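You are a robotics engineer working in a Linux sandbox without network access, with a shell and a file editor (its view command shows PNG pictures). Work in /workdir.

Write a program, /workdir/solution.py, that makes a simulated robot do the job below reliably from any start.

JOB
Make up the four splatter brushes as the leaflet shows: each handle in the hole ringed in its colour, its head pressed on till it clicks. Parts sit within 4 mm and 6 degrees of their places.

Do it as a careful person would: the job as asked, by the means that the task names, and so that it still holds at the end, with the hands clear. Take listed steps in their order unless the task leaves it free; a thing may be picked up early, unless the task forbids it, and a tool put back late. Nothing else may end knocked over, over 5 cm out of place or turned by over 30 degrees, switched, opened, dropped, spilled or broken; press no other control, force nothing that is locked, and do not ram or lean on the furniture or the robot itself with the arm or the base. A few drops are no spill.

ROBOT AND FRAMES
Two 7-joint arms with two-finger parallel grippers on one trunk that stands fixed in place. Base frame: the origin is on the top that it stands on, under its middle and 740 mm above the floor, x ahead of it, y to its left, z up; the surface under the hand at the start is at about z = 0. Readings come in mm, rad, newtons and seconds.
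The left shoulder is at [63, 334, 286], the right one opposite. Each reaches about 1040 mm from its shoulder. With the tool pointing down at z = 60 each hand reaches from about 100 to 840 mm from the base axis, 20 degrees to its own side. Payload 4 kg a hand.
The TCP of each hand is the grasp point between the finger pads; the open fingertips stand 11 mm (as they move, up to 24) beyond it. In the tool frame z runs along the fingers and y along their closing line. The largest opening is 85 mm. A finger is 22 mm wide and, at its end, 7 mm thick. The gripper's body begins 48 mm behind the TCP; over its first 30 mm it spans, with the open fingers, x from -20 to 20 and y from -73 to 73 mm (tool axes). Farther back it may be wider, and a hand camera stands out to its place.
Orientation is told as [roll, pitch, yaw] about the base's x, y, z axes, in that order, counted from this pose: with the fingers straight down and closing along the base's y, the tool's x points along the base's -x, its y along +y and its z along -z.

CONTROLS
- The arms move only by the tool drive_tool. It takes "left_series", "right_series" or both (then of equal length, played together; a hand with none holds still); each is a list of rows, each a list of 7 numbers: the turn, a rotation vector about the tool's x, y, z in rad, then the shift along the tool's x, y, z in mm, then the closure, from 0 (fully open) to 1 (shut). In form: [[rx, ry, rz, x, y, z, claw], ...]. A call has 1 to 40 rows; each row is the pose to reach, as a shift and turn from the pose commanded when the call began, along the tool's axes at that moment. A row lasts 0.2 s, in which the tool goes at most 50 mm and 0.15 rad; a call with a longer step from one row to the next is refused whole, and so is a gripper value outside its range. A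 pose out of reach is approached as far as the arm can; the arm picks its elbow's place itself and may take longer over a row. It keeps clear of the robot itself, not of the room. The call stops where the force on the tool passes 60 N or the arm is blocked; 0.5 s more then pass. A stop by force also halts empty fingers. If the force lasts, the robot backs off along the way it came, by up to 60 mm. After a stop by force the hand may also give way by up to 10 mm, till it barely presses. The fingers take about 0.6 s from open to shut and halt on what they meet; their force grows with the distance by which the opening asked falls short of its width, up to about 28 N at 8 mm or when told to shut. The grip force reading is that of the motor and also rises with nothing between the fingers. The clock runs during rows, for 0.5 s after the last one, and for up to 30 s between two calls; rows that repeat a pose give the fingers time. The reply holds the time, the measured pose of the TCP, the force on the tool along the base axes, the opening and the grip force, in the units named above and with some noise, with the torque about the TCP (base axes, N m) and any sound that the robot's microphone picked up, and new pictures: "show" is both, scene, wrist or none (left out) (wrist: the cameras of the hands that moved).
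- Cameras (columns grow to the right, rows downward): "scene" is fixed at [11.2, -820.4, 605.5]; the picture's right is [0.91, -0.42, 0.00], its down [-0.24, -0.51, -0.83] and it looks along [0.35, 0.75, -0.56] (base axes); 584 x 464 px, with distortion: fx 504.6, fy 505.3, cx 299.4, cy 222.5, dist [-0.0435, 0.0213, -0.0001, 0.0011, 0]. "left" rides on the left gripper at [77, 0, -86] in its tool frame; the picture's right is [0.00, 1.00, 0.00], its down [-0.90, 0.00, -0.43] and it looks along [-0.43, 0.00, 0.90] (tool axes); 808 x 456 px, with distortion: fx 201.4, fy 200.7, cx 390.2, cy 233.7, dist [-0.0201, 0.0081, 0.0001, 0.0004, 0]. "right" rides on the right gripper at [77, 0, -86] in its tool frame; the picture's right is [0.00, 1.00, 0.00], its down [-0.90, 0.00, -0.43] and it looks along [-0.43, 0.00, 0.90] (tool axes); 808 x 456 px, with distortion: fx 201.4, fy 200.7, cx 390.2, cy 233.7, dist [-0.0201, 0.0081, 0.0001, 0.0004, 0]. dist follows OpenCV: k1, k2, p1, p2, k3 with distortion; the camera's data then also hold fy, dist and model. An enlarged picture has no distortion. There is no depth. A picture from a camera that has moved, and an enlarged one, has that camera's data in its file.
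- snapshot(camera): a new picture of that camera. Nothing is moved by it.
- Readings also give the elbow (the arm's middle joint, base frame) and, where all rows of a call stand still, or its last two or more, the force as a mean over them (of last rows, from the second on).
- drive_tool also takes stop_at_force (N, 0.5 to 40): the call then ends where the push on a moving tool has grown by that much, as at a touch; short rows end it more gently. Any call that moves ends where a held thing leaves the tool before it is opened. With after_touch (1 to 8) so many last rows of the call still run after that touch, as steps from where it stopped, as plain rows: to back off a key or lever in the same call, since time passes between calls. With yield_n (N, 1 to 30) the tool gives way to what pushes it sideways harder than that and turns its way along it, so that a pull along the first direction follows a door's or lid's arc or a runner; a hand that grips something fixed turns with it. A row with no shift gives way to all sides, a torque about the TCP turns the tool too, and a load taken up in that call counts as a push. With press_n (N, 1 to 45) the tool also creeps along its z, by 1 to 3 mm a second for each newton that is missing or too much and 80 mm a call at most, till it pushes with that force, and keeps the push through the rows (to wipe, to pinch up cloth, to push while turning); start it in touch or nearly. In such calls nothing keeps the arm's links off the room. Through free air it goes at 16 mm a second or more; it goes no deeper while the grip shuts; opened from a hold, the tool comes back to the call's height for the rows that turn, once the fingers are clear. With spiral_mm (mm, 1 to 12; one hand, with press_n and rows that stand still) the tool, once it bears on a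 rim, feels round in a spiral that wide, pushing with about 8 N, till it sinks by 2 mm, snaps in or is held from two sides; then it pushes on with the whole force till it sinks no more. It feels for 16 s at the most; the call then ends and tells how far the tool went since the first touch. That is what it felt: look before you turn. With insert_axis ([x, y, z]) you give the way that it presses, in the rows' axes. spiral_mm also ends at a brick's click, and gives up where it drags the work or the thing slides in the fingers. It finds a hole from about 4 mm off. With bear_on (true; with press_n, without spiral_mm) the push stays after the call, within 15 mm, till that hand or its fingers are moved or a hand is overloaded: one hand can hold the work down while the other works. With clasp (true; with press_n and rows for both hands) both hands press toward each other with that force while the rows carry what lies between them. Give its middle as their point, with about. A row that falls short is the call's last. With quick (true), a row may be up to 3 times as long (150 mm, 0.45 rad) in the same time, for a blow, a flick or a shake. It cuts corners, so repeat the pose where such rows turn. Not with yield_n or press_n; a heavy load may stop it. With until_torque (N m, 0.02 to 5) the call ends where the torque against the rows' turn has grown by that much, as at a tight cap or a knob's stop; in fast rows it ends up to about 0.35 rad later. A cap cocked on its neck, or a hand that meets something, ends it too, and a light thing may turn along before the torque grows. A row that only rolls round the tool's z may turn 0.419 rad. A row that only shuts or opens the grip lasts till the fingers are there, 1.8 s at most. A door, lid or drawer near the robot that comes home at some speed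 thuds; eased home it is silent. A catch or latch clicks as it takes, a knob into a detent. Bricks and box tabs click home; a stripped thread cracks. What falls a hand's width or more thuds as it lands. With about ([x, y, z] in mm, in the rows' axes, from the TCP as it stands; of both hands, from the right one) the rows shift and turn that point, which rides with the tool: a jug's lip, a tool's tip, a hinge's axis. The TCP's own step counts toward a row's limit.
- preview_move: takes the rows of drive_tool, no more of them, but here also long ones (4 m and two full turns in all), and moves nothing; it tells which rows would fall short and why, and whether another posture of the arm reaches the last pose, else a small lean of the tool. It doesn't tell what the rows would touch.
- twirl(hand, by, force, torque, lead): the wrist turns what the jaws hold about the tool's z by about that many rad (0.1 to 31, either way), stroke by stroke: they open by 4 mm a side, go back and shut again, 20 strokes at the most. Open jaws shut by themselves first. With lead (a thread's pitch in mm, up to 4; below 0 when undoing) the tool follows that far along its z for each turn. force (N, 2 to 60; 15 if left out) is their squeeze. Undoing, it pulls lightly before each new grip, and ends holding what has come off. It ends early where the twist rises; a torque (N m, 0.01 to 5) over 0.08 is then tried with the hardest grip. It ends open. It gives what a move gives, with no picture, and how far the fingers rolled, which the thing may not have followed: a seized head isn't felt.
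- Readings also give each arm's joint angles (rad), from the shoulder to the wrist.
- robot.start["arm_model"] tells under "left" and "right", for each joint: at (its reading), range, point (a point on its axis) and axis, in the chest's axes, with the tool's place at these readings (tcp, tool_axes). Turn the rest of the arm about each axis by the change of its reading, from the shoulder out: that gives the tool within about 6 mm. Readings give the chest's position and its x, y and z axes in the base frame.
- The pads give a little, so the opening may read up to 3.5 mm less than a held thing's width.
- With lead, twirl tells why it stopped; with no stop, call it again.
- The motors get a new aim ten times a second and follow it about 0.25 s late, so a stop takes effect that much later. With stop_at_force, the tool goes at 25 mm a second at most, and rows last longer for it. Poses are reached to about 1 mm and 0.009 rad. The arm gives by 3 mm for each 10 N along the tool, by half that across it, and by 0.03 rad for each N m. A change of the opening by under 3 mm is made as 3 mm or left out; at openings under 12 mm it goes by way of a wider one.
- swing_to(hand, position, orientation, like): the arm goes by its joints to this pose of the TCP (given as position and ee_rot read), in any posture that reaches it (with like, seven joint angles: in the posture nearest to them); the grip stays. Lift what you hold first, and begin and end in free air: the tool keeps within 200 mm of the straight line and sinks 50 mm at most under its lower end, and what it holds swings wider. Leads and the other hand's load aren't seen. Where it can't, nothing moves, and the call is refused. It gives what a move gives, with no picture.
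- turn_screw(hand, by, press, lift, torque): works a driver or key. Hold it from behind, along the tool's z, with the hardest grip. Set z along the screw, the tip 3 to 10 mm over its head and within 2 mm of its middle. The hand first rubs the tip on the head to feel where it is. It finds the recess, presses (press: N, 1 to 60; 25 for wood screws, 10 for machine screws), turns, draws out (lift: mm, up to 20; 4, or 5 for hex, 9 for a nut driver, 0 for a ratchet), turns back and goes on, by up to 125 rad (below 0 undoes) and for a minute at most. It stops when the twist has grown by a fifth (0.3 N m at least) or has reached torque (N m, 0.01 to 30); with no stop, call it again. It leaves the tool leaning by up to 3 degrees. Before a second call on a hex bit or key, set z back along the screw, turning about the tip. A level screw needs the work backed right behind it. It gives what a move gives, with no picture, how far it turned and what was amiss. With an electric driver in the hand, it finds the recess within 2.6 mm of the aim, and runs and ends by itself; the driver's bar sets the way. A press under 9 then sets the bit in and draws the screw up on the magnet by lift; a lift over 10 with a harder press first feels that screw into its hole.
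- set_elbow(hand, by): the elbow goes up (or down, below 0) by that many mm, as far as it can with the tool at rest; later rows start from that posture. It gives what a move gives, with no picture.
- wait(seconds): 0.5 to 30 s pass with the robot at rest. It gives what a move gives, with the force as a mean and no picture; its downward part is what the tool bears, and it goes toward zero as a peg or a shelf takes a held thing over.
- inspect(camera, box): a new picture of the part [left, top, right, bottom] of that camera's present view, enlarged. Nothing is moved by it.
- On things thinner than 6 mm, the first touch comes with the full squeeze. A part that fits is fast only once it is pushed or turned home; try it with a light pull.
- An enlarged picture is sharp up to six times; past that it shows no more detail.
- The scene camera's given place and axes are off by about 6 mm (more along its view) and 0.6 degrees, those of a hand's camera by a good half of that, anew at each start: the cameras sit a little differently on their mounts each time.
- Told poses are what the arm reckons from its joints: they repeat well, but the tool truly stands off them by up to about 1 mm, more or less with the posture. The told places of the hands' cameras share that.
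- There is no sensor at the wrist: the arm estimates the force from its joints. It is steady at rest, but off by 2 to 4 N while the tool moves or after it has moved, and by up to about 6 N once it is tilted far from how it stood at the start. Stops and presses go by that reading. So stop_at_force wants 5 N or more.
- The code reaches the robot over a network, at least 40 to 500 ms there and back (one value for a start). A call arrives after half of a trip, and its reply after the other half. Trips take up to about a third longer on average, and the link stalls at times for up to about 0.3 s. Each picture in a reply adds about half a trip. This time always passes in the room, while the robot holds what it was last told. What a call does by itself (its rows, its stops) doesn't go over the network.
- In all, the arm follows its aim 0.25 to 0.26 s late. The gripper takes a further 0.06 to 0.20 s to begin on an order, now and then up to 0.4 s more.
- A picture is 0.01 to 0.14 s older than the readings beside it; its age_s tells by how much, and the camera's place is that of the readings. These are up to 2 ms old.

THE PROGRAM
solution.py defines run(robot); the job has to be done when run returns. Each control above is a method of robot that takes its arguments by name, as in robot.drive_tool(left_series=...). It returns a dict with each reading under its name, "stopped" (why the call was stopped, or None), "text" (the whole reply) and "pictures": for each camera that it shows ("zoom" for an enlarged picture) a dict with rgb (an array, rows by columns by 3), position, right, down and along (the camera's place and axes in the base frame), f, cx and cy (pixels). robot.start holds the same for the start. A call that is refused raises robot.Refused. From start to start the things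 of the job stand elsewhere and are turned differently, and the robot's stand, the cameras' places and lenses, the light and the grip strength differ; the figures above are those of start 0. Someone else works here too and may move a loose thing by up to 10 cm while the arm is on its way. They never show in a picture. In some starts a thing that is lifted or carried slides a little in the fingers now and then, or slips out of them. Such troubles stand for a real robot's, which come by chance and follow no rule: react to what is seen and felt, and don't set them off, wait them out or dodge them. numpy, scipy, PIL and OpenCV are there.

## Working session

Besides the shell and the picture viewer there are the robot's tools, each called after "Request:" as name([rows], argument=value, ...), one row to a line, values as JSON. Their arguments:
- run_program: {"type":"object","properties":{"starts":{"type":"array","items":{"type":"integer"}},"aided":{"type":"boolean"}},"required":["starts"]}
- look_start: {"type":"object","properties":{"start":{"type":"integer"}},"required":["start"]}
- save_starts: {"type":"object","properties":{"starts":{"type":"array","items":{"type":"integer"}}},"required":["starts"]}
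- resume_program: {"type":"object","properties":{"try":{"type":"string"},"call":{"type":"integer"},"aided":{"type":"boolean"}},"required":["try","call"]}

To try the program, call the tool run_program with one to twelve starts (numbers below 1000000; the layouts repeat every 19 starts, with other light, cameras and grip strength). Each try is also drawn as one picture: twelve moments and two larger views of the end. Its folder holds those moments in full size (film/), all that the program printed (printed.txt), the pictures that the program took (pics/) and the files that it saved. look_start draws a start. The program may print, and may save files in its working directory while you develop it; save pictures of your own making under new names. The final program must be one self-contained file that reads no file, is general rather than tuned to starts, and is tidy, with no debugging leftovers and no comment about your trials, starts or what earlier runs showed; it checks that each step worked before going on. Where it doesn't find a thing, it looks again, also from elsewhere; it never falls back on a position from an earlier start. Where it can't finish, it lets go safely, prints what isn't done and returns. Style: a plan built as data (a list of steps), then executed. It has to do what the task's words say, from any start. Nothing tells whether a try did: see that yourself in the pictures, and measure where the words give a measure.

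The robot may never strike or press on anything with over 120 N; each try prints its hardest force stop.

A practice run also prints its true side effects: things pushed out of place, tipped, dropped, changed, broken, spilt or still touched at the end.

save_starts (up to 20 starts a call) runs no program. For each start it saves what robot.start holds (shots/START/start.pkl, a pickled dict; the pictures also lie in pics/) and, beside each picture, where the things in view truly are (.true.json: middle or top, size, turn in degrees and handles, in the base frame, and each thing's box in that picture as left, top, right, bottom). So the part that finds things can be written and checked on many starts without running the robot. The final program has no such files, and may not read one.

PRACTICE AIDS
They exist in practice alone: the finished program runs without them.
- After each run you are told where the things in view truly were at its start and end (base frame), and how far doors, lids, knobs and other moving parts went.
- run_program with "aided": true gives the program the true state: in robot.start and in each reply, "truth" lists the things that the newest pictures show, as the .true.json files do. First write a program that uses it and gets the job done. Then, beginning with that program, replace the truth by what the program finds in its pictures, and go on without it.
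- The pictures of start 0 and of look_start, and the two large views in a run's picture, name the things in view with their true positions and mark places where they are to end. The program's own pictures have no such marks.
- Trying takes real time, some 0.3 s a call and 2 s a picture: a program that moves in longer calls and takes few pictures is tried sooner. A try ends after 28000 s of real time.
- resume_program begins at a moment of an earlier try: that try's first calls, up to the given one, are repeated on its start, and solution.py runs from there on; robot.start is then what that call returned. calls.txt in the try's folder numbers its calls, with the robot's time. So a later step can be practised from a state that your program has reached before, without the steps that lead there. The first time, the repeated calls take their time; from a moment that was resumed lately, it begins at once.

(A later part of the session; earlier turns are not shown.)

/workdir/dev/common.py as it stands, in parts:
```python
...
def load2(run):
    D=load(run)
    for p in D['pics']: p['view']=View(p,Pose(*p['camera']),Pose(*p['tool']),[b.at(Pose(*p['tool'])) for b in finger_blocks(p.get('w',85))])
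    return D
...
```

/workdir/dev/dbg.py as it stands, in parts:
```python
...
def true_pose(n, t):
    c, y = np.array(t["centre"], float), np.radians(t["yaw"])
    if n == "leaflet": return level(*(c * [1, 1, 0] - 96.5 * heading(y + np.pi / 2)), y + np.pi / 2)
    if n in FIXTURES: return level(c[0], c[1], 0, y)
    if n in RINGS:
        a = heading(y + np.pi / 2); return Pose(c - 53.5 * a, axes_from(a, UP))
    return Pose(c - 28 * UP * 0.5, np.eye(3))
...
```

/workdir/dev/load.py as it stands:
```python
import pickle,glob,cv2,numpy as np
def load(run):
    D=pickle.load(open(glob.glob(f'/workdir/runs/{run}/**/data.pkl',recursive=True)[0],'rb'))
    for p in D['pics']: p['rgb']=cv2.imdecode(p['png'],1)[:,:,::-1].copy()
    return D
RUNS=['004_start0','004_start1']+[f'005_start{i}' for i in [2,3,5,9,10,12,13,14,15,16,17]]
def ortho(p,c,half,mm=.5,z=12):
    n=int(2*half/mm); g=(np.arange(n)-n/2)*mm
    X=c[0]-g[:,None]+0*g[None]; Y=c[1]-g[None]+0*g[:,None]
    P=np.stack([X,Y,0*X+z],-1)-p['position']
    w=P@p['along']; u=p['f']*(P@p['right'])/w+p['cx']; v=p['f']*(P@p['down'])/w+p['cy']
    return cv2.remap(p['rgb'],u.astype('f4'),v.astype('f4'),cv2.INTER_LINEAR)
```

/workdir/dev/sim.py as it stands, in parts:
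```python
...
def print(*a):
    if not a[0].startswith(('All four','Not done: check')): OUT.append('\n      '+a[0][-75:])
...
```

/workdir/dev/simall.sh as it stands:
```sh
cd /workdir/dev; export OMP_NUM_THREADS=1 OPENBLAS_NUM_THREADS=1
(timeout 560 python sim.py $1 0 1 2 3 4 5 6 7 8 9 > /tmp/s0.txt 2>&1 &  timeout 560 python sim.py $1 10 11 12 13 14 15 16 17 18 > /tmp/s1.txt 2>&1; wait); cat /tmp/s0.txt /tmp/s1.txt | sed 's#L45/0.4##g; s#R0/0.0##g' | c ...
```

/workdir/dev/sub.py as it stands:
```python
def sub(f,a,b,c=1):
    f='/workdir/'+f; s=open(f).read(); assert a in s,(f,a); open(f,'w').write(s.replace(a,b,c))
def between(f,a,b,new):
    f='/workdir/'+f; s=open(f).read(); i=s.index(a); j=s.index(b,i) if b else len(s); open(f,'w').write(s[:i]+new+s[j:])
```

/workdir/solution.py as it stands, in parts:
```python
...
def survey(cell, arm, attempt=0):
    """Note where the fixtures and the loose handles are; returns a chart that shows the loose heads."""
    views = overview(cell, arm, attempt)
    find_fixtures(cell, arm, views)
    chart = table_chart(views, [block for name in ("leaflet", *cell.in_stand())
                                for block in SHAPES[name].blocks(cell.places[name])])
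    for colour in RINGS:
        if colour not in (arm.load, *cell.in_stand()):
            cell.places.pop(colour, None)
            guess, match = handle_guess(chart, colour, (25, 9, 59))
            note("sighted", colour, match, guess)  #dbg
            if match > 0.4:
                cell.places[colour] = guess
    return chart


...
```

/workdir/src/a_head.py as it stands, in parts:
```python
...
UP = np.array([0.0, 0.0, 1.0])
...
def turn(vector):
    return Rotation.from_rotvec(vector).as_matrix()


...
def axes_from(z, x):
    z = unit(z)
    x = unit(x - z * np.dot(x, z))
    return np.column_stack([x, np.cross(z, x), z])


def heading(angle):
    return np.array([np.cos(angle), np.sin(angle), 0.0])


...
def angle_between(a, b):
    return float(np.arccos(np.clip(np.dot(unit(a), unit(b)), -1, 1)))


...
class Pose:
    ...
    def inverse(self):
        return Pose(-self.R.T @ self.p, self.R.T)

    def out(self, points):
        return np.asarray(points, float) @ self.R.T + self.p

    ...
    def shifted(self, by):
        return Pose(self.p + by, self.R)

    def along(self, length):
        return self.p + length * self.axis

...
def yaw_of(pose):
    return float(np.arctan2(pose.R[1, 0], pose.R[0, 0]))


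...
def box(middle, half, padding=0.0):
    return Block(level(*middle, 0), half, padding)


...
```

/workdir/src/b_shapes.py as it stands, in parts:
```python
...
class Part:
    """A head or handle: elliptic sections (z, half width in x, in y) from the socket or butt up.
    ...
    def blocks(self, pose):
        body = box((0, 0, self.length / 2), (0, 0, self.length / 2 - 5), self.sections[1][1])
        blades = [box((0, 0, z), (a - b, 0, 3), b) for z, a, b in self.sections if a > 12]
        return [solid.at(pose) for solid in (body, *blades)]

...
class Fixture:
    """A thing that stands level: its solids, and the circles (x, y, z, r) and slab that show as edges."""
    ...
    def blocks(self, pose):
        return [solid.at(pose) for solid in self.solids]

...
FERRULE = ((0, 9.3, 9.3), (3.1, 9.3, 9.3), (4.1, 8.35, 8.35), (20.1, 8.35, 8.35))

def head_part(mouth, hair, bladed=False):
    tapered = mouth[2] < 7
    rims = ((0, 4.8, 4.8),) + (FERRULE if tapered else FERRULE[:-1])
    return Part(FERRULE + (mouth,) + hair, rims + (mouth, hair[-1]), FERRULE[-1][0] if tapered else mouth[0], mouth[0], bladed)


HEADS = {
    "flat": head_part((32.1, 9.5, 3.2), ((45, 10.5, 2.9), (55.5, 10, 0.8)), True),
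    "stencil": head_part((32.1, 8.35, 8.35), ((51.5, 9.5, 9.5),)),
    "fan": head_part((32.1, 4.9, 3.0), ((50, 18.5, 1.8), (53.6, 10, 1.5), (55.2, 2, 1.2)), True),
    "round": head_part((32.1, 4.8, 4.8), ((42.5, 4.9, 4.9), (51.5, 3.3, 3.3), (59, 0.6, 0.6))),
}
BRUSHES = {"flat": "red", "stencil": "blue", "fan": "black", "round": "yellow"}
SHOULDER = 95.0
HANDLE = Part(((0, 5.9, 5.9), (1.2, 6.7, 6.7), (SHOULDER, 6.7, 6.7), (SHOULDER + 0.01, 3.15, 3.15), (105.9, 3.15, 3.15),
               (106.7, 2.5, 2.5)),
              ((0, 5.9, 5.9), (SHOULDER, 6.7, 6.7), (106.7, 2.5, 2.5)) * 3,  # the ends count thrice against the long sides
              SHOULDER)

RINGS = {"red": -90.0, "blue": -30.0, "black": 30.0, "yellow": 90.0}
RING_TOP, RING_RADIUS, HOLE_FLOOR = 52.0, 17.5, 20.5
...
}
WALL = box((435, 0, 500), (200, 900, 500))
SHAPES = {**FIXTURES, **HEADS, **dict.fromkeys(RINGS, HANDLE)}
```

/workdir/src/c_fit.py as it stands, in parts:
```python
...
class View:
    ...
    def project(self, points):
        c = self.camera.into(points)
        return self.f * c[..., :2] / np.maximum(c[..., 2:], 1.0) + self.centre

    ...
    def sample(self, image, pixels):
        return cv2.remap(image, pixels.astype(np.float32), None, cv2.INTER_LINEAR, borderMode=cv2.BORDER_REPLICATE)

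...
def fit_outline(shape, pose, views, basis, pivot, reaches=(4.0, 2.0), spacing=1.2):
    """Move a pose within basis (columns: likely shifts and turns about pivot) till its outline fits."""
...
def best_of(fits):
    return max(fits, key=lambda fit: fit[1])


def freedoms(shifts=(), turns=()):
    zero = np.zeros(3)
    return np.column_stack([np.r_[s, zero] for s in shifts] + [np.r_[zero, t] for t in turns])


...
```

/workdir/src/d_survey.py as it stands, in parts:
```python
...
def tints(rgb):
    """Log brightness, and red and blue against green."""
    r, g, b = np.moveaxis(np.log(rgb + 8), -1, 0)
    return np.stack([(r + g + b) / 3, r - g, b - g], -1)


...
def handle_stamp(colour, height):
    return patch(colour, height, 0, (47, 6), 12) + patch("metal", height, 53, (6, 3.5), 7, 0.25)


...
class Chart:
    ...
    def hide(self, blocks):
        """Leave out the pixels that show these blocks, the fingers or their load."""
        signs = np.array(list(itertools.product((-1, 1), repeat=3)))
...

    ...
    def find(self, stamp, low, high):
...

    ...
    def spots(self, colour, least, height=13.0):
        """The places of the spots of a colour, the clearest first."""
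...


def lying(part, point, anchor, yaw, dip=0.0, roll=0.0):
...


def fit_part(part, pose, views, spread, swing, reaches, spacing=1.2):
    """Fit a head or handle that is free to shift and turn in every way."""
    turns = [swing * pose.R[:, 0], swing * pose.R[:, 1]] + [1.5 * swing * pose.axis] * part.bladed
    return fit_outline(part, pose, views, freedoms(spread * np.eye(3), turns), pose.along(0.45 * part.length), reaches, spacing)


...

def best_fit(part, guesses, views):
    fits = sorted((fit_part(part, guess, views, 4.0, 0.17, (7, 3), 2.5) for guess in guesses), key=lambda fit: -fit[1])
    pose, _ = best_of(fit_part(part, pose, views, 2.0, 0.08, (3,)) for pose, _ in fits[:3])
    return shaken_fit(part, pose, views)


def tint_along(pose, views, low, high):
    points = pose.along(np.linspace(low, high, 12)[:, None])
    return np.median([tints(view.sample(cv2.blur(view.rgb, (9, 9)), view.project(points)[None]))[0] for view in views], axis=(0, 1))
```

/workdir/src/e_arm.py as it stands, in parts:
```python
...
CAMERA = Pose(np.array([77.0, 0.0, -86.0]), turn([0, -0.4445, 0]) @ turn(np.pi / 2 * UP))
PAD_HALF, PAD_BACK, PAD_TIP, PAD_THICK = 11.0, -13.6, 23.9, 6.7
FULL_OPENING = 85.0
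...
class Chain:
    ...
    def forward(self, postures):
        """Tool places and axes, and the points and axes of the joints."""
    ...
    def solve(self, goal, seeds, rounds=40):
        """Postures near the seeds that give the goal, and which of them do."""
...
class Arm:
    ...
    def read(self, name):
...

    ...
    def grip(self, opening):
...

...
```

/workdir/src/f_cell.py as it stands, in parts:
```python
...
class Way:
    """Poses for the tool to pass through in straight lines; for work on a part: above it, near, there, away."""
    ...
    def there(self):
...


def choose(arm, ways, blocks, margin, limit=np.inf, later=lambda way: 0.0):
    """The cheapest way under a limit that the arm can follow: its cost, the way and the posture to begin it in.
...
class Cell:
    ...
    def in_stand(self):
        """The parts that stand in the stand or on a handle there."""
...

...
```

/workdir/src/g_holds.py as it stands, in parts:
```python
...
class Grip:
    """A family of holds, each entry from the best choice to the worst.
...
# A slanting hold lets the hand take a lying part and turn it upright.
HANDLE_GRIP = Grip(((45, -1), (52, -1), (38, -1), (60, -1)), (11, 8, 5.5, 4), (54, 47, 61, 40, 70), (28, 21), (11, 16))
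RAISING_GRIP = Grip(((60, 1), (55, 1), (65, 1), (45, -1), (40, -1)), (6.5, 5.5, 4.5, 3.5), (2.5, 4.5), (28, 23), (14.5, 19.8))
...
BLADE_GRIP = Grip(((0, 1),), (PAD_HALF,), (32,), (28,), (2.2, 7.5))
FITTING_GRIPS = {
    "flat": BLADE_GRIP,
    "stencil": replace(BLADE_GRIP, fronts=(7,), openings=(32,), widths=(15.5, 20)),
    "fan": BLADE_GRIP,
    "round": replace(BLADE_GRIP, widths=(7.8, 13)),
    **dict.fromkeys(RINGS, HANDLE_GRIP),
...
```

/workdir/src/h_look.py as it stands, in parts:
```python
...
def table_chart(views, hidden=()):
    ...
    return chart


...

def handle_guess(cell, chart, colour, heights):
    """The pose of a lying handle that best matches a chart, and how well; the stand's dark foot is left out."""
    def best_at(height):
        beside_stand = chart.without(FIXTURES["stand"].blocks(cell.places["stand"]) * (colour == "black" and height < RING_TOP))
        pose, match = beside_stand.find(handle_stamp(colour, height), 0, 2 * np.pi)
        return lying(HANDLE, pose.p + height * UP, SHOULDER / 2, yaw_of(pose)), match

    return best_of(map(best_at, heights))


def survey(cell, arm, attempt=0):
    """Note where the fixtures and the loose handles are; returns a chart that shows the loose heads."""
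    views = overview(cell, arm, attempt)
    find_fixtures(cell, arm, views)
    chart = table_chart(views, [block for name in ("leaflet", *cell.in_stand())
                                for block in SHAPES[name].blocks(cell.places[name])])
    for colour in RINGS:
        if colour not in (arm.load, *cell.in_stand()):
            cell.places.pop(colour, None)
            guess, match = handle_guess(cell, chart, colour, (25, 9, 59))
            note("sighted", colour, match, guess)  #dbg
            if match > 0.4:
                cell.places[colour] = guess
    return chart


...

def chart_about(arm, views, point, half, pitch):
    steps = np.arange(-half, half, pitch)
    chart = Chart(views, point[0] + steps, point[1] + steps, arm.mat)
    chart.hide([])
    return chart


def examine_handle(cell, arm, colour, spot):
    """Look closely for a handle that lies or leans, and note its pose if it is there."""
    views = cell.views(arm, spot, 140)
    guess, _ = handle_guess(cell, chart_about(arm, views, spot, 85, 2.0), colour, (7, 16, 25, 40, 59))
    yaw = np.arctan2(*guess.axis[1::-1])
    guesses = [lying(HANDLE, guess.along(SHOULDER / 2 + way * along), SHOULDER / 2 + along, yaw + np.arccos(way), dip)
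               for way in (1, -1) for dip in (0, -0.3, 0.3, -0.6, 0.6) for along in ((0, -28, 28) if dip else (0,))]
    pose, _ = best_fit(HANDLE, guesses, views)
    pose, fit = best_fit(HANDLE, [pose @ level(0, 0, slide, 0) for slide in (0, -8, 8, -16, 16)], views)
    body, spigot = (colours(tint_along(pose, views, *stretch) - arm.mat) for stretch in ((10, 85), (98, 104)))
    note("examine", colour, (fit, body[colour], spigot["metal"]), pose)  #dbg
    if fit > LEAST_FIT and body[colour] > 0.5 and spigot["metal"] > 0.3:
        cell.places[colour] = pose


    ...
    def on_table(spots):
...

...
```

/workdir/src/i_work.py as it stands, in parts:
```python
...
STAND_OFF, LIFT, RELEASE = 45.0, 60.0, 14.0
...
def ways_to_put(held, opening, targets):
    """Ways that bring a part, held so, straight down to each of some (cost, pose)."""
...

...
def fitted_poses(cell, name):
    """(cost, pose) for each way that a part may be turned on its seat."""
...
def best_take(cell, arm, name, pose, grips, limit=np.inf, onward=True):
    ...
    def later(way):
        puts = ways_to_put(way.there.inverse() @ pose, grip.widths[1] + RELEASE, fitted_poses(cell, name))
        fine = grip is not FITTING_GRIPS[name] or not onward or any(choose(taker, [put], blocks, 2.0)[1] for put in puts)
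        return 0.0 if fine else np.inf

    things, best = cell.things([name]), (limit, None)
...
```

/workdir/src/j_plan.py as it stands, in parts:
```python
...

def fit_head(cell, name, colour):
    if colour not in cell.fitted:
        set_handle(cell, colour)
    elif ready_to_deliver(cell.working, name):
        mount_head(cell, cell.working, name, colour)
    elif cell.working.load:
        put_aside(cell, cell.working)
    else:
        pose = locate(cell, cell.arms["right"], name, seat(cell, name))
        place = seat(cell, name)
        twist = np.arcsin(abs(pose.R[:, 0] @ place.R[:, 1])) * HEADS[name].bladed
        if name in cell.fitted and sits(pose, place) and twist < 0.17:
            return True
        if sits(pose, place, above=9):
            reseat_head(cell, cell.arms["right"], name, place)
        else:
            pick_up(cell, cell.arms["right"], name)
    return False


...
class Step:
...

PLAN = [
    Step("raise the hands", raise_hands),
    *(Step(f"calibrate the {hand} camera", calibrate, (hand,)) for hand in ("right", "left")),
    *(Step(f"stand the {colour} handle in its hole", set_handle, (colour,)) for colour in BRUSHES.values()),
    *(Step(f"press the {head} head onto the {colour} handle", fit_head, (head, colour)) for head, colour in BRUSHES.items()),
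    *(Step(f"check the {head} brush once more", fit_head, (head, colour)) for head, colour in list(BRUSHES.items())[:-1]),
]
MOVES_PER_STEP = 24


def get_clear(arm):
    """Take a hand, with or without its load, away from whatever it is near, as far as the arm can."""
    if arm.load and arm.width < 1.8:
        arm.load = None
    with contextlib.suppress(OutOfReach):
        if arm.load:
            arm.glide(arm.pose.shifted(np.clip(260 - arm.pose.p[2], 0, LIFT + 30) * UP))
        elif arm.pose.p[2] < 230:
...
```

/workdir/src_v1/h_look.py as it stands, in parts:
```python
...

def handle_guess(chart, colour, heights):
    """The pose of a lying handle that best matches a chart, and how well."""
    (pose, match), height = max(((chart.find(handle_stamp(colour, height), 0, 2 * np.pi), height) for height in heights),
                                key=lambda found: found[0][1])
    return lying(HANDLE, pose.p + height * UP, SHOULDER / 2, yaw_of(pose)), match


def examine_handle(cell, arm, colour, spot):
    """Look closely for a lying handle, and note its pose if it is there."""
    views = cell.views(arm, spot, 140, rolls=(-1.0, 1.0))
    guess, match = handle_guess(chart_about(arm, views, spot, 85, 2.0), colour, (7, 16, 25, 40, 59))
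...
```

```bash
cd /workdir/dev && python - <<'E'
exec(open('/workdir/dev/sub.py').read())
between('src/h_look.py','def handle_guess(','def survey(','''def handle_guess(chart, colour, heights):
    """The pose of a lying handle that best matches a chart, and how well."""
    def best_at(height):
        pose, match = chart.find(handle_stamp(colour, height), 0, 2 * np.pi)
        return lying(HANDLE, pose.p + height * UP, SHOULDER / 2, yaw_of(pose)), match

    return best_of(map(best_at, heights))


''')
sub('src/h_look.py','handle_guess(cell, chart, colour, (25, 9, 59))','handle_guess(chart, colour, (25, 9, 59))')
sub('src/h_look.py','''    chart = table_chart(views, [block for name in ("leaflet", *cell.in_stand())
                                for block in SHAPES[name].blocks(cell.places[name])])
''','''    known = [block for name in ("leaflet", *cell.in_stand()) for block in SHAPES[name].blocks(cell.places[name])]
    chart = table_chart(views, known + BLACK_FOOT.blocks(cell.places["stand"]))
''')
sub('src/h_look.py','''def chart_about(arm, views, point, half, pitch):''','''def chart_about(arm, views, point, half, pitch, hidden=()):''')
sub('src/h_look.py','''    chart.hide([])''','''    chart.hide(list(hidden))''')
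sub('src/h_look.py','''    guess, _ = handle_guess(cell, chart_about(arm, views, spot, 85, 2.0), colour, (7, 16, 25, 40, 59))
''','''    chart = chart_about(arm, views, spot, 85, 2.0, BLACK_FOOT.blocks(cell.places["stand"]))
    guess, _ = handle_guess(chart, colour, (7, 16, 25, 40, 59))
''')
sub('src/b_shapes.py','''WALL = box(''','''# The rim of the stand's foot, which could be taken for the black handle.
BLACK_FOOT = Fixture(tuple(box((side * x, side * y, 5), half) for side in (-1, 1)
                           for x, y, half in ((0, 36, (120, 6, 5)), (115, 0, (5, 42, 5)))))
WALL = box(''')
E
cat > t34.py <<'E'
from common import *
import types
D=load2('038_start76'); P=D['pics']
def spot_of(V,z):
    ray=V[0].camera.out(np.r_[(np.array(V[0].rgb.shape[1::-1])/2-V[0].centre)/V[0].f,1])-V[0].camera.p
    return V[0].camera.p+ray*(z-V[0].camera.p[2])/ray[2]
def note_(tag,name,values,pose): print(k,tag,name,np.array(values),np.round(pose.along(53.35)-T['centre'],1),'tilt',round(np.degrees(angle_between(pose.axis,UP))))
examine_handle.__globals__['note']=note_
for k,col in ((18,'red'),(25,'red'),(31,'red'),(36,'red'),(42,'red'),(48,'red'),(53,'red'),(77,'black'),(141,'black'),(84,'black'),(95,'black'),(170,'black')):
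    V=[p['view'] for p in P[k-2:k+1]]; T=P[k]['truth'][col]
    arm=types.SimpleNamespace(mat=P[k]['mat'])
    cell=types.SimpleNamespace(views=lambda *a:V,places={'stand':true_pose('stand',P[k]['truth']['stand'])})
    examine_handle(cell,arm,col,spot_of(V,T['centre'][2]))
last=-1
for n in D['notes']:
    if n['tag']=='sighted' and n['name']=='black' and n['pic']<170:
        k=n['pic']; V=[p['view'] for p in P[max(k-2,0):k+1] if p['tool'][0][2]>330]; T=P[k]['truth']
        pl={a:true_pose(a,T[a]) for a in ('stand','leaflet')}
        known=SHAPES['leaflet'].blocks(pl['leaflet'])
        g,m=handle_guess(table_chart(V,known+BLACK_FOOT.blocks(pl['stand'])),'black',(25,9,59))
        print(k,len(V),round(n['values'],2),'->',round(m,2),np.round(g.along(53)),T['black']['centre'])
E
python t34.py
```

```text
18 examine red [0.53 1.   1.  ] [-0.1  0.3 -0.6] tilt 90
25 examine red [0.45 1.   1.  ] [ 0.6 -0.  -0.5] tilt 58
31 examine red [0.39 1.   1.  ] [ 0.3  0.2 -0.4] tilt 58
36 examine red [0.41 1.   1.  ] [0.6 0.1 0.2] tilt 58
42 examine red [0.41 1.   1.  ] [ 0.6  0.2 -0.2] tilt 58
48 examine red [0.46 1.   1.  ] [ 0.6 -0.1  0.2] tilt 58
53 examine red [0.49 1.   1.  ] [ 0.6  0.2 -0.7] tilt 58
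77 examine black [0.46 1.   1.  ] [ 0.4  0.  -0.7] tilt 89
141 examine black [0.33 1.   1.  ] [ 1.3  0.3 -1.7] tilt 90
84 examine black [0.18 0.   0.35] [-149.4 -111.9   40.7] tilt 124
95 examine black [0.1 0.  0. ] [-228.3 -169.7   28.8] tilt 51
170 examine black [0.16 0.   0.01] [-189.6 -162.2   15.7] tilt 38
15 2 1.03 -> 1.03 [464. 134.  25.] [463.0, 135.0, 25.0]
22 3 0.91 -> 0.91 [464. 134.  25.] [463.0, 135.0, 25.0]
28 3 0.93 -> 0.93 [464. 134.  25.] [463.0, 135.0, 25.0]
33 2 0.94 -> 0.94 [464. 137.  25.] [463.0, 135.0, 25.0]
39 3 0.92 -> 0.92 [464. 134.  25.] [463.0, 135.0, 25.0]
45 3 0.94 -> 0.94 [464. 134.  25.] [463.0, 135.0, 25.0]
50 2 1.03 -> 1.03 [464. 134.  25.] [463.0, 135.0, 25.0]Traceback (most recent call last):
  File "/workdir/dev/t34.py", line 20, in <module>
    g,m=handle_guess(table_chart(V,known+BLACK_FOOT.blocks(pl['stand'])),'black',(25,9,59))
                     ~~~~~~~~~~~^^^^^^^^^^^^^^^^^^^^^^^^^^^^^^^^^^^^^^^^
  File "<string>", line 1127, in table_chart
  File "<string>", line 517, in __init__
  File "<string>", line 527, in mat_tint
    return _nx.concatenate(arrs, 0, dtype=dtype, casting=casting)
           ~~~~~~~~~~~~~~~^^^^^^^^^^^^^^^^^^^^^^^^^^^^^^^^^^^^^^^
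ValueError: need at least one array to concatenate
```

```bash
cd /workdir/dev && cat > t35.py <<'E'
from common import *
D=load2('038_start76'); P=D['pics']
for n in D['notes']:
    if n['tag']=='sighted' and n['name']=='black' and 60<n['pic']<170:
        k=n['pic']; idx=[j for j in range(k-6,k+1) if P[j]['tool'][0][2]>330][-3:]; V=[P[j]['view'] for j in idx]; T=P[k]['truth']
        pl={a:true_pose(a,T[a]) for a in ('stand','leaflet')}
        known=SHAPES['leaflet'].blocks(pl['leaflet'])
        g,m=handle_guess(table_chart(V,known+BLACK_FOOT.blocks(pl['stand'])),'black',(25,9,59))
        print(k,idx,round(n['values'],2),'->',round(m,2),np.round(g.along(53)),T['black']['centre'])
E
python t35.py
```

```text
68 [64, 65] 1.03 -> 1.03 [461. 134.  25.] [463.0, 135.0, 25.0]
71 [65, 70, 71] 1.04 -> 1.01 [464. 134.  25.] [463.0, 135.0, 25.0]
81 [79, 80, 81] 0.78 -> 0.68 [547.  86.   9.] [550.0, 85.0, 7.0]
87 [85, 86, 87] 0.8 -> 0.55 [547.  83.   9.] [550.0, 85.0, 7.0]
92 [87, 91, 92] 0.8 -> 0.49 [547.  86.   9.] [550.0, 85.0, 7.0]
98 [96, 97, 98] 0.78 -> 0.66 [547.  86.   9.] [550.0, 85.0, 7.0]
104 [102, 103, 104] 0.8 -> 0.58 [547.  83.   9.] [550.0, 85.0, 7.0]
109 [104, 108, 109] 0.81 -> 0.53 [547.  83.   9.] [550.0, 85.0, 7.0]
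115 [113, 114, 115] 0.67 -> 0.7 [538.  86.  25.] [550.0, 85.0, 7.0]
121 [119, 120, 121] 0.81 -> 0.65 [547.  83.   9.] [550.0, 85.0, 7.0]
126 [121, 125, 126] 0.8 -> 0.59 [541.  95.  25.] [550.0, 85.0, 7.0]
132 [130, 131, 132] 0.78 -> 0.65 [547.  86.   9.] [550.0, 85.0, 7.0]
138 [136, 137, 138] 0.72 -> 0.98 [541.  74.  25.] [550.0, 85.0, 7.0]
144 [142, 143, 144] 0.78 -> 0.67 [547.  86.   9.] [550.0, 85.0, 7.0]
150 [148, 149, 150] 0.82 -> 0.64 [547.  83.   9.] [550.0, 85.0, 7.0]
155 [150, 154, 155] 0.81 -> 0.57 [547.  86.   9.] [550.0, 85.0, 7.0]
161 [159, 160, 161] 0.78 -> 0.65 [547.  86.   9.] [550.0, 85.0, 7.0]
167 [165, 166, 167] 0.81 -> 0.7 [547.  83.   9.] [550.0, 85.0, 7.0]
```

```bash
cd /workdir && cat > dev/final.sh <<'E'
#!/bin/bash
cd /workdir && cat src/*.py | grep -v '#dbg$' > ${1:-solution.py} && python - ${1:-solution.py} <<'P'
import ast,sys,re,collections,builtins
s=open(sys.argv[1]).read(); t=ast.parse(s)
words=collections.Counter(re.findall(r'[A-Za-z_]\w*',s))
for n in ast.walk(t):
    names=[]
    if isinstance(n,(ast.FunctionDef,ast.ClassDef)): names=[n.name]
    elif isinstance(n,(ast.Import,ast.ImportFrom)): names=[a.asname or a.name for a in n.names]
    elif isinstance(n,ast.Name) and isinstance(n.ctx,ast.Store): names=[n.id]
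    elif isinstance(n,ast.Attribute) and isinstance(n.ctx,ast.Store): names=[n.attr]
    for k in names:
        if words[k]<2 and not k.startswith('__') and k!='run': print('unused',k)
for f in ast.walk(t):
    if isinstance(f,ast.FunctionDef):
        st={n.id for n in ast.walk(f) if isinstance(n,ast.Name) and isinstance(n.ctx,ast.Store)}|{a.arg for a in f.args.args}
        ld={n.id for n in ast.walk(f) if isinstance(n,ast.Name) and isinstance(n.ctx,ast.Load)}
        for k in st-ld-{'_','self'}: print('unused local',f.name,k)
known=set(dir(builtins))|{n.id for n in ast.walk(t) if isinstance(n,ast.Name) and isinstance(n.ctx,ast.Store)}|{n.arg for n in ast.walk(t) if isinstance(n,ast.arg)}|{n.name for n in ast.walk(t) if isinstance(n,(ast.FunctionDef,ast.ClassDef,ast.ExceptHandler))}|{(a.asname or a.name) for n in ast.walk(t) if isinstance(n,(ast.Import,ast.ImportFrom)) for a in n.names}
print('undefined',{n.id for n in ast.walk(t) if isinstance(n,ast.Name)}-known)
L=s.split('\n'); print(len(L),'lines; over 120:',sum(len(l)>120 for l in L),'max',max(map(len,L)))
P
E
chmod +x dev/final.sh; dev/final.sh /tmp/final.py; awk 'length>120{print FILENAME":"FNR": "length}' src/*.py | wc -l; python -m pyflakes --version; python -m black --version; bash dev/simall.sh 0
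```

```text
unused PAD_BACK
unused local lying part
undefined set()
1740 lines; over 120: 18 max 133
19
 0 red bluL52/0.7 bla yelL45/0.5 flaR60/0.4^ fla steL65/3.1^ ste fanR90/6.5_ fanR60/0.0^ fan rouR60/0.4^ rou | sw217 hi261 16s
 1 redL60/3.9 bluR52/6.6 blaL60/1.8 yelR38/5.6 flaR60/0.0^ fla steR125/8.3_ steR60/0.0^ ste fanR125/8.3_ fanR65/3.5^ fan rouR60/0.8^ rou | sw261 hi261 31s
 2 red bluL52/2.0 bla yel flaR60/0.8^ fla steR90/6.5_ steR60/0.0^ ste fanL60/3.3^ fan rouR40/4.1^ rou | sw201 hi269 17s
 3 red blu blaL52/0.7 yel flaR60/4.8^ fla steL60/2.5^ ste fanR60/0.0^ fan rouR60/0.0^ rou | sw215 hi292 17s
 4 redL52/0.7 blu blaL52/0.7 yel flaR60/0.8^ fla steR60/0.0^ ste fanR60/0.8^ fan rouR65/0.6^ rou | sw187 hi261 17s
 5 red bluL52/0.7 bla yelL52/0.7 flaR45/1.3^ fla steR60/0.0^ ste fanR60/0.8^ fan rouR45/1.7^ rou | sw181 hi261 18s
 6 red bluL52/0.7 bla yelL52/0.7 flaR60/0.4^ fla steL60/2.5^ ste fanR60/0.7^ fan rouR60/0.8^ rou | sw187 hi295 17s
 7 redL52/0.7 bluL45/0.6 blaL52/0.7 yel flaR110/9.6_ flaR65/0.6^ fla steR60/0.0^ ste fanR110/7.7_ fanR60/0.0^ fan rouR60/0.8^ rou | sw200 hi261 20s
 8 red blu blaL60/1.3 yelL45/0.6 flaR60/0.0^ fla steR60/0.0^ ste fanR65/1.4^ fan rouR40/1.2^ rou | sw183 hi261 19s
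 9 red blu blaL45/1.7 yelL38/1.8 flaR110/8.2_ flaL60/2.5^ flaL0/2.5 steR125/8.8_ steL60/2.5^ steL0/2.5 fanR40/1.2^ fan rouR55/0.3^ rou | sw231 hi306 33s
10 redL52/0.7 blu bla yel flaR60/0.6^ fla steR70/11.3_ steR60/0.0^ ste fanR125/8.3_ fanR60/0.0^ fan rouR60/0.8^ rou | sw219 hi261 19s
11 red blu bla yelL60/1.3 flaR55/0.4^ fla steL60/2.5^ ste fanR110/8.0_ fanR60/0.0^ fan rouR55/0.3^ rou | sw214 hi263 19s
12 redL45/1.2 bluR52/3.2 bla yelL38/3.1 flaR90/6.5_ flaR65/0.6^ fla steR90/6.5_ steR60/0.0^ ste fanR110/7.7_ fanR60/0.0^ fan rouR125/8.3_ rouR60/0.0^ rou | sw226 hi261 26s
13 (short) red bluL52/1.0 blaL52/0.7 yel flaR60/0.3^ fla steR60/5.0^ ste fanR45/0.9^ fan rouR60/2.7^ rou | sw206 hi261 20s
14 redL52/0.7 blu bla yel flaR90/6.5_ flaR60/0.0^ fla steR60/0.0^ ste fanR60/0.0^ fan rouL55/3.6^ rou | sw204 hi270 22s
15 redL45/0.5 blu blaL52/0.7 yel flaR90/6.5_ flaR65/0.6^ fla steR60/0.0^ ste fanL60/4.6^ fan rouR55/3.2^ rou | sw199 hi261 22s
16 red bluL52/0.7 bla yel flaR60/0.3^ fla steL55/3.3^ ste fanR65/5.2^ fan rouR60/2.8^ rou | sw184 hi308 17s
17 (short) redL52/0.7 blu blaL52/0.7 yelL52/0.7 flaR60/0.0^ fla steR60/0.0^ ste fanR60/0.0^ fan rouR65/0.6^ rou | sw197 hi270 17s
18 redL52/0.7 blu blaL52/0.7 yel flaR60/0.8^ fla steR45/4.0^ ste fanR90/6.8_ fanR60/0.0^ fan rouR110/7.7_ rouR65/0.6^ rou | sw208 hi261 17s
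python3.13: No module named pyflakes
python3.13: No module named black
```

```bash
cd /workdir && grep -n short dev/sim.py; grep -n "lying(" src/*.py dev/sim.py dev/mock.py; grep -v '#dbg$' -n src/*.py | awk -F: '{l=$0; sub(/^[^:]*:[^:]*:/,"",l); if (length(l)>120) print $0}'
```

```text
34:                if not ok[0]: OUT.append('(short)')
src/d_survey.py:131:def lying(part, point, anchor, yaw, dip=0.0, roll=0.0):
src/h_look.py:70:        return lying(HANDLE, pose.p + height * UP, SHOULDER / 2, yaw_of(pose)), match
src/h_look.py:117:    guesses = [lying(HANDLE, guess.along(SHOULDER / 2 + way * along), SHOULDER / 2 + along, yaw + np.arccos(way), dip)
src/h_look.py:129:    guesses = [lying(HEADS[name], ferrule, 16, yaw, 0.15) for yaw in np.arange(12) * np.pi / 6]
dev/sim.py:76:                P=lying(SHAPES[n],c,30,rng.uniform(0,6.3),0.0 if n in RINGS else 0.1)
src/b_shapes.py:96:    return Part(FERRULE + (mouth,) + hair, rims + (mouth, hair[-1]), FERRULE[-1][0] if tapered else mouth[0], mouth[0], bladed)
src/b_shapes.py:109:              ((0, 5.9, 5.9), (SHOULDER, 6.7, 6.7), (106.7, 2.5, 2.5)) * 3,  # the ends count thrice against the long sides
src/c_fit.py:75:        for pick, blur, channels, weight in ((good & ~hair, 1.2, 3, 1.0), (good & hair, max(0.45 * scale, 1.3), 4, 0.7)):
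src/d_survey.py:139:    return fit_outline(part, pose, views, freedoms(spread * np.eye(3), turns), pose.along(0.45 * part.length), reaches, spacing)
src/d_survey.py:160:    return np.median([tints(view.sample(cv2.blur(view.rgb, (9, 9)), view.project(points)[None]))[0] for view in views], axis=(0, 1))
src/e_arm.py:179:        seeds = np.vstack([start, start + self.rng.normal(0, 0.6, (20, 7)), self.rng.uniform(chain.low, chain.high, (70, 7))])
src/e_arm.py:208:        stops = ends[0] + share * (goal - ends[0]) + self.rng.uniform(0, 0.6, (600, 1)) * self.rng.normal(0, 1, (600, 7))
src/e_arm.py:210:        stops = np.clip(chain.solve(Pose(places, chain.forward(stops)[1]), stops, 6)[0], chain.low + 0.15, chain.high - 0.15)
src/f_cell.py:118:        swept = [np.column_stack([outer[:, :3] @ turn(angle * UP), outer[:, 3]]) for angle in np.arange(0.52, 6.2, 0.52)]
src/f_cell.py:122:        for lean, more in sorted(itertools.product(leans, (0, 50, 110)), key=lambda c: 200 * np.linalg.norm(c[0]) + c[1]):
src/g_holds.py:21:        """For each way that the hand can be turned to a part: (cost, opening, tool pose) of its holds, cheapest first."""
src/g_holds.py:44:RAISING_GRIP = Grip(((60, 1), (55, 1), (65, 1), (45, -1), (40, -1)), (6.5, 5.5, 4.5, 3.5), (2.5, 4.5), (28, 23), (14.5, 19.8))
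src/g_holds.py:46:FREEING_GRIP = Grip(tuple(itertools.product((90, 70, 110, 125), (1, -1))), (5, 3.5, 2.5), (0, 6, -6, 14, -12, 30), (28, 23), (3, 22))
src/h_look.py:198:    for rank, spot in enumerate(clear + on_table(chart.spots("metal", 0.25))[:7] + faint[:3] + chart.spots("metal", 0.1)[:9]):
src/i_work.py:13:    return [Way((tool.shifted((LIFT + 30) * UP), tool.shifted(45 * UP), tool, tool.shifted(25 * UP - STAND_OFF * tool.axis)),
src/i_work.py:48:        fine = grip is not FITTING_GRIPS[name] or not onward or any(choose(taker, [put], blocks, 2.0)[1] for put in puts)
src/j_plan.py:55:    *(Step(f"press the {head} head onto the {colour} handle", fit_head, (head, colour)) for head, colour in BRUSHES.items()),
src/j_plan.py:56:    *(Step(f"check the {head} brush once more", fit_head, (head, colour)) for head, colour in list(BRUSHES.items())[:-1]),
```

```bash
cd /workdir && python - <<'E'
exec(open('/workdir/dev/sub.py').read())
sub('src/b_shapes.py','''    return Part(FERRULE + (mouth,) + hair, rims + (mouth, hair[-1]), FERRULE[-1][0] if tapered else mouth[0], mouth[0], bladed)
''','''    barrel = FERRULE[-1][0] if tapered else mouth[0]
    return Part(FERRULE + (mouth,) + hair, rims + (mouth, hair[-1]), barrel, mouth[0], bladed)
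''')
sub('src/b_shapes.py','''def head_part(mouth, hair, bladed=False):
''','''def head_part(mouth, hair, bladed=False):
    """A head, from the section where the hair leaves the ferrule and the sections of the hair."""
''')
between('src/b_shapes.py','HANDLE = Part(','RINGS = {','''# A handle's ends are listed thrice, so that they weigh against its long sides in a fit.
HANDLE = Part(sections=((0, 5.9, 5.9), (1.2, 6.7, 6.7), (SHOULDER, 6.7, 6.7),
                        (SHOULDER + 0.01, 3.15, 3.15), (105.9, 3.15, 3.15), (106.7, 2.5, 2.5)),
              creases=((0, 5.9, 5.9), (SHOULDER, 6.7, 6.7), (106.7, 2.5, 2.5)) * 3, barrel=SHOULDER)

''')
sub('src/c_fit.py','''        for pick, blur, channels, weight in ((good & ~hair, 1.2, 3, 1.0), (good & hair, max(0.45 * scale, 1.3), 4, 0.7)):
''','''        hard, soft = (good & ~hair, 1.2, 3, 1.0), (good & hair, max(0.45 * scale, 1.3), 4, 0.7)
        for pick, blur, channels, weight in (hard, soft):
''')
sub('src/d_survey.py','''    return fit_outline(part, pose, views, freedoms(spread * np.eye(3), turns), pose.along(0.45 * part.length), reaches, spacing)
''','''    basis = freedoms(spread * np.eye(3), turns)
    return fit_outline(part, pose, views, basis, pose.along(0.45 * part.length), reaches, spacing)
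''')
sub('src/d_survey.py','''    return np.median([tints(view.sample(cv2.blur(view.rgb, (9, 9)), view.project(points)[None]))[0] for view in views], axis=(0, 1))
''','''    samples = [view.sample(cv2.blur(view.rgb, (9, 9)), view.project(points)[None])[0] for view in views]
    return np.median(tints(np.vstack(samples)), axis=0)
''')
sub('src/d_survey.py','''def tint_along(pose, views, low, high):
''','''def tint_along(pose, views, low, high):
    """The usual tint of a part over a stretch of its axis."""
''')
between('src/d_survey.py','def lying(','def fit_part(','''def lying(point, anchor, yaw, dip=0.0):
    """The pose of a part that lies with the place anchor mm up its axis at a point."""
    axis = np.cos(dip) * heading(yaw) - np.sin(dip) * UP
    return Pose(point - anchor * axis, axes_from(axis, heading(yaw + np.pi / 2)))


''')
sub('src/d_survey.py','''def best_fit(part, guesses, views):
''','''def best_fit(part, guesses, views):
    """Fit a part roughly from each guess, and closely from the best of them."""
''')
sub('src/h_look.py','lying(HANDLE, ','lying(',9); sub('src/h_look.py','lying(HEADS[name], ','lying(')
sub('dev/sim.py','lying(SHAPES[n],','lying(')
sub('src/e_arm.py','PAD_HALF, PAD_BACK, PAD_TIP, PAD_THICK = 11.0, -13.6, 23.9, 6.7','PAD_HALF, PAD_TIP, PAD_THICK = 11.0, 23.9, 6.7')
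sub('src/e_arm.py','''        seeds = np.vstack([start, start + self.rng.normal(0, 0.6, (20, 7)), self.rng.uniform(chain.low, chain.high, (70, 7))])
        first, good = chain.solve(poses[0], seeds)
''','''        seeds = [start, start + self.rng.normal(0, 0.6, (20, 7)), self.rng.uniform(chain.low, chain.high, (70, 7))]
        first, good = chain.solve(poses[0], np.vstack(seeds))
''')
sub('src/e_arm.py','''        stops = ends[0] + share * (goal - ends[0]) + self.rng.uniform(0, 0.6, (600, 1)) * self.rng.normal(0, 1, (600, 7))
''','''        scatter = self.rng.uniform(0, 0.6, (600, 1)) * self.rng.normal(0, 1, (600, 7))
        stops = ends[0] + share * (goal - ends[0]) + scatter
''')
sub('src/e_arm.py','''        stops = np.clip(chain.solve(Pose(places, chain.forward(stops)[1]), stops, 6)[0], chain.low + 0.15, chain.high - 0.15)
''','''        stops, _ = chain.solve(Pose(places, chain.forward(stops)[1]), stops, 6)
        stops = np.clip(stops, chain.low + 0.15, chain.high - 0.15)
''')
sub('src/f_cell.py','''        swept = [np.column_stack([outer[:, :3] @ turn(angle * UP), outer[:, 3]]) for angle in np.arange(0.52, 6.2, 0.52)]
''','''        swept = [np.column_stack([outer[:, :3] @ turn(roll * UP), outer[:, 3]]) for roll in np.arange(0.52, 6.2, 0.52)]
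''')
sub('src/f_cell.py','''        for lean, more in sorted(itertools.product(leans, (0, 50, 110)), key=lambda c: 200 * np.linalg.norm(c[0]) + c[1]):
''','''        choices = itertools.product(leans, (0, 50, 110))
        for lean, more in sorted(choices, key=lambda choice: 200 * np.linalg.norm(choice[0]) + choice[1]):
''')
sub('src/g_holds.py','''"""For each way that the hand can be turned to a part: (cost, opening, tool pose) of its holds, cheapest first."""''','''"""For each way to turn the hand to a part: (cost, opening, tool pose) of its holds, cheapest first."""''')
between('src/g_holds.py','HANDLE_GRIP = Grip(','FITTING_GRIPS = {','''HANDLE_GRIP = Grip(slants=((45, -1), (52, -1), (38, -1), (60, -1)),
                   depths=(11, 8, 5.5, 4), fronts=(54, 47, 61, 40, 70), openings=(28, 21), widths=(11, 16))
RAISING_GRIP = Grip(slants=((60, 1), (55, 1), (65, 1), (45, -1), (40, -1)),
                    depths=(6.5, 5.5, 4.5, 3.5), fronts=(2.5, 4.5), openings=(28, 23), widths=(14.5, 19.8))
# Any hold will do to move a part out of a tight corner.
FREEING_GRIP = Grip(slants=tuple(itertools.product((90, 70, 110, 125), (1, -1))),
                    depths=(5, 3.5, 2.5), fronts=(0, 6, -6, 14, -12, 30), openings=(28, 23), widths=(3, 22))
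# Just above a ferrule's taper the pads cannot slide down under a push, and they set a blade square.
BLADE_GRIP = Grip(slants=((0, 1),), depths=(PAD_HALF,), fronts=(32,), openings=(28,), widths=(2.2, 7.5))
''')
sub('src/h_look.py','''    for rank, spot in enumerate(clear + on_table(chart.spots("metal", 0.25))[:7] + faint[:3] + chart.spots("metal", 0.1)[:9]):
''','''    doubtful = on_table(chart.spots("metal", 0.25))[:7] + faint[:3] + chart.spots("metal", 0.1)[:9]
    for rank, spot in enumerate(clear + doubtful):
''')
sub('src/i_work.py','''    return [Way((tool.shifted((LIFT + 30) * UP), tool.shifted(45 * UP), tool, tool.shifted(25 * UP - STAND_OFF * tool.axis)),
                cost, opening) for cost, tool in tools]
''','''    return [Way((tool.shifted((LIFT + 30) * UP), tool.shifted(45 * UP), tool,
                 tool.shifted(25 * UP - STAND_OFF * tool.axis)), cost, opening) for cost, tool in tools]
''')
sub('src/i_work.py','''        puts = ways_to_put(way.there.inverse() @ pose, grip.widths[1] + RELEASE, fitted_poses(cell, name))
        fine = grip is not FITTING_GRIPS[name] or not onward or any(choose(taker, [put], blocks, 2.0)[1] for put in puts)
        return 0.0 if fine else np.inf
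''','''        if grip is not FITTING_GRIPS[name] or not onward:
            return 0.0
        puts = ways_to_put(way.there.inverse() @ pose, grip.widths[1] + RELEASE, fitted_poses(cell, name))
        return 0.0 if any(choose(taker, [put], blocks, 2.0)[1] for put in puts) else np.inf
''')
between('src/j_plan.py','PLAN = [','MOVES_PER_STEP','''PLAN = [
    Step("raise the hands", raise_hands),
    Step("calibrate the right camera", calibrate, ("right",)),
    Step("calibrate the left camera", calibrate, ("left",)),
    Step("stand the red handle in its hole", set_handle, ("red",)),
    Step("stand the blue handle in its hole", set_handle, ("blue",)),
    Step("stand the black handle in its hole", set_handle, ("black",)),
    Step("stand the yellow handle in its hole", set_handle, ("yellow",)),
    Step("press the flat head onto the red handle", fit_head, ("flat",)),
    Step("press the stencil head onto the blue handle", fit_head, ("stencil",)),
    Step("press the fan head onto the black handle", fit_head, ("fan",)),
    Step("press the round head onto the yellow handle", fit_head, ("round",)),
    Step("check the flat brush once more", fit_head, ("flat",)),
    Step("check the stencil brush once more", fit_head, ("stencil",)),
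    Step("check the fan brush once more", fit_head, ("fan",)),
]
''')
sub('src/j_plan.py','''def fit_head(cell, name, colour):
''','''def fit_head(cell, name):
    colour = BRUSHES[name]
''')
E
dev/final.sh /tmp/final.py; sed -n 1,200p dev/sim.py | cut -c1-200 | sed -n 20,90p
```

```text
undefined set()
1766 lines; over 120: 0 max 120
class M(Mock):
    low=1e9; high=0
    def put(s,h,q):
        r=Mock.put(s,h,q); r['stopped']=None; r['text']='heard: snap' if STATE.get('press') else ''; return r
    def swing_to(s,hand,position,orientation,like):
        if STATE['cell'].arms[hand].load: s.high=max(s.high,position[2])
        LOGQ.append((s.i,hand,bool(STATE['cell'].arms[hand].load),*position,*like))
        s.swings=getattr(s,'swings',0)+1
        return s.put(hand,np.array(like))
    def drive_tool(s,**k):
        for h in ('left','right'):
            if h+'_series' in k:
                q=np.array(s.r[h+'_joint angles'])[None]; p,R,_,_=s.ch[h].forward(q); P=Pose(p[0],R[0]); ch=s.ch[h]
                for row in k[h+'_series']: q,ok=ch.solve(P@Pose(np.array(row[3:6]),turn(row[:3])),q)
                if not ok[0]: OUT.append('(short)')
                s.put(h,q[0]); c=k[h+'_series'][-1][6]; s.r[h+'_grip_width']=85*(1-c) if c<1 else STATE['w']
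        return s.r
def fit_outline(shape,pose,*a,**k): return pose,0.5
def shaken_fit(part,pose,views): return pose,0.5
def gauge(arm): return 1
def find_fixtures(cell,arm,views):
    cell.places.update({n:WORLD[n] for n in FIXTURES})
    P=np.array(list(itertools.product(range(70,650,18),range(-620,560,18),[0])),float)
    room=np.minimum(clearance([b for n,p in WORLD.items() if n!=arm.load for b in SHAPES[n].blocks(p)],P[:,None]+10*UP),np.minimum(np.minimum(P[:,1]-STATE['edge'],615-P[:,0]),560-P[:,1]))
    cell.bare=P[room>12],room[room>12]
def true_mount(views,mount,stand): return mount,stand
def survey(cell,arm,attempt=0):
    overview(cell,arm,attempt); find_fixtures(cell,arm,0); cell.places.update({n:WORLD[n] for n in RINGS if n!=arm.load})
def examine_handle(cell,arm,colour,spot): cell.views(arm,spot,140); cell.places[colour]=WORLD[colour]
def examine_spot(cell,arm,spot):
    cell.views(arm,spot,100); n=min(HEADS,key=lambda n:np.linalg.norm(WORLD[n].along(16)-spot)); cell.places[n]=WORLD[n]
def search_heads(cell,arm,chart,name,afresh):
    for n in HEADS:
        if n not in cell.places: examine_spot(cell,cell.handy(arm,WORLD[n].p),WORLD[n].along(16))
_take,_let_go,_Cell,_mount=take,let_go,Cell,mount_head
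def take(cell,name,arm,grip,way,posture):
    STATE['w']=np.mean(grip.widths); return _take(cell,name,arm,grip,way,posture)
def let_go(cell,arm):
    n=arm.load; p=arm.pose@arm.held
    z=(0 if p.p[2]<10 else 20.5 if n in RINGS else 115.5) if is_upright(p) else (6.7 if n in RINGS else 9.5)
    arm.slide(arm.pose.shifted((z-p.p[2])*UP)); _let_go(cell,arm); WORLD[n]=cell.places[n]
    if z<10: OUT[-1]+=('^' if z==0 else '_')+('(%.0f,%.0f)'%tuple(WORLD[n].p[:2]) if os.environ.get('V') else '')
def press(arm,f): arm.clicked=True
def Cell(robot): STATE['cell']=_Cell(robot); return STATE['cell']
_route=Arm.route
def route(s,goal,*a):
    r=_route(s,goal,*a); ROUTES.append((s.robot.i,s.hand,s.load,s.posture,r)); return r
Arm.route=route
import builtins
def print(*a):
    if not a[0].startswith(('All four','Not done: check')): OUT.append('\n      '+a[0][-75:])
def scatter(rng):
    for n in (*RINGS,*HEADS):
        if rng.random()<0.5:
            for _ in range(100):
                c=WORLD[n].along(30)+rng.uniform(0,200)*heading(rng.uniform(0,6.3)); c[2]=7.5
                P=lying(c,30,rng.uniform(0,6.3),0.0 if n in RINGS else 0.1)
                bl=[b for m,p in WORLD.items() if m!=n for b in SHAPES[m].blocks(p)]+[WALL.at(WORLD['leaflet']),*TRUNK]+[rod((63,y,0),(63,y,200),60) for y in(-334,334)]
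                if c[0]>110 and c[1]>STATE['edge']+20 and clearance(bl,SHAPES[n].balls(P)[:,:3])>14: WORLD[n]=P; break
if __name__=='__main__':
  seed=int(sys.argv[1])
  for i in map(int,sys.argv[2:]):
    t0=time.time(); OUT.clear(); WORLD.update({n:Pose(*p) for n,p in W[i].items()}); m=M(i); m.i=i; STATE['edge']={1:-490,2:-490,3:-490,10:-550}.get(i,-600)
    if seed: scatter(np.random.default_rng(seed+i))
    run(m); builtins.print('%2d'%i,' '.join(OUT),'| sw%d hi%.0f %.0fs'%(m.swings,m.high,time.time()-t0),flush=True)

  pickle.dump((LOGQ,ROUTES),open('/tmp/logq%s.pk'%sys.argv[2],'wb'))
```

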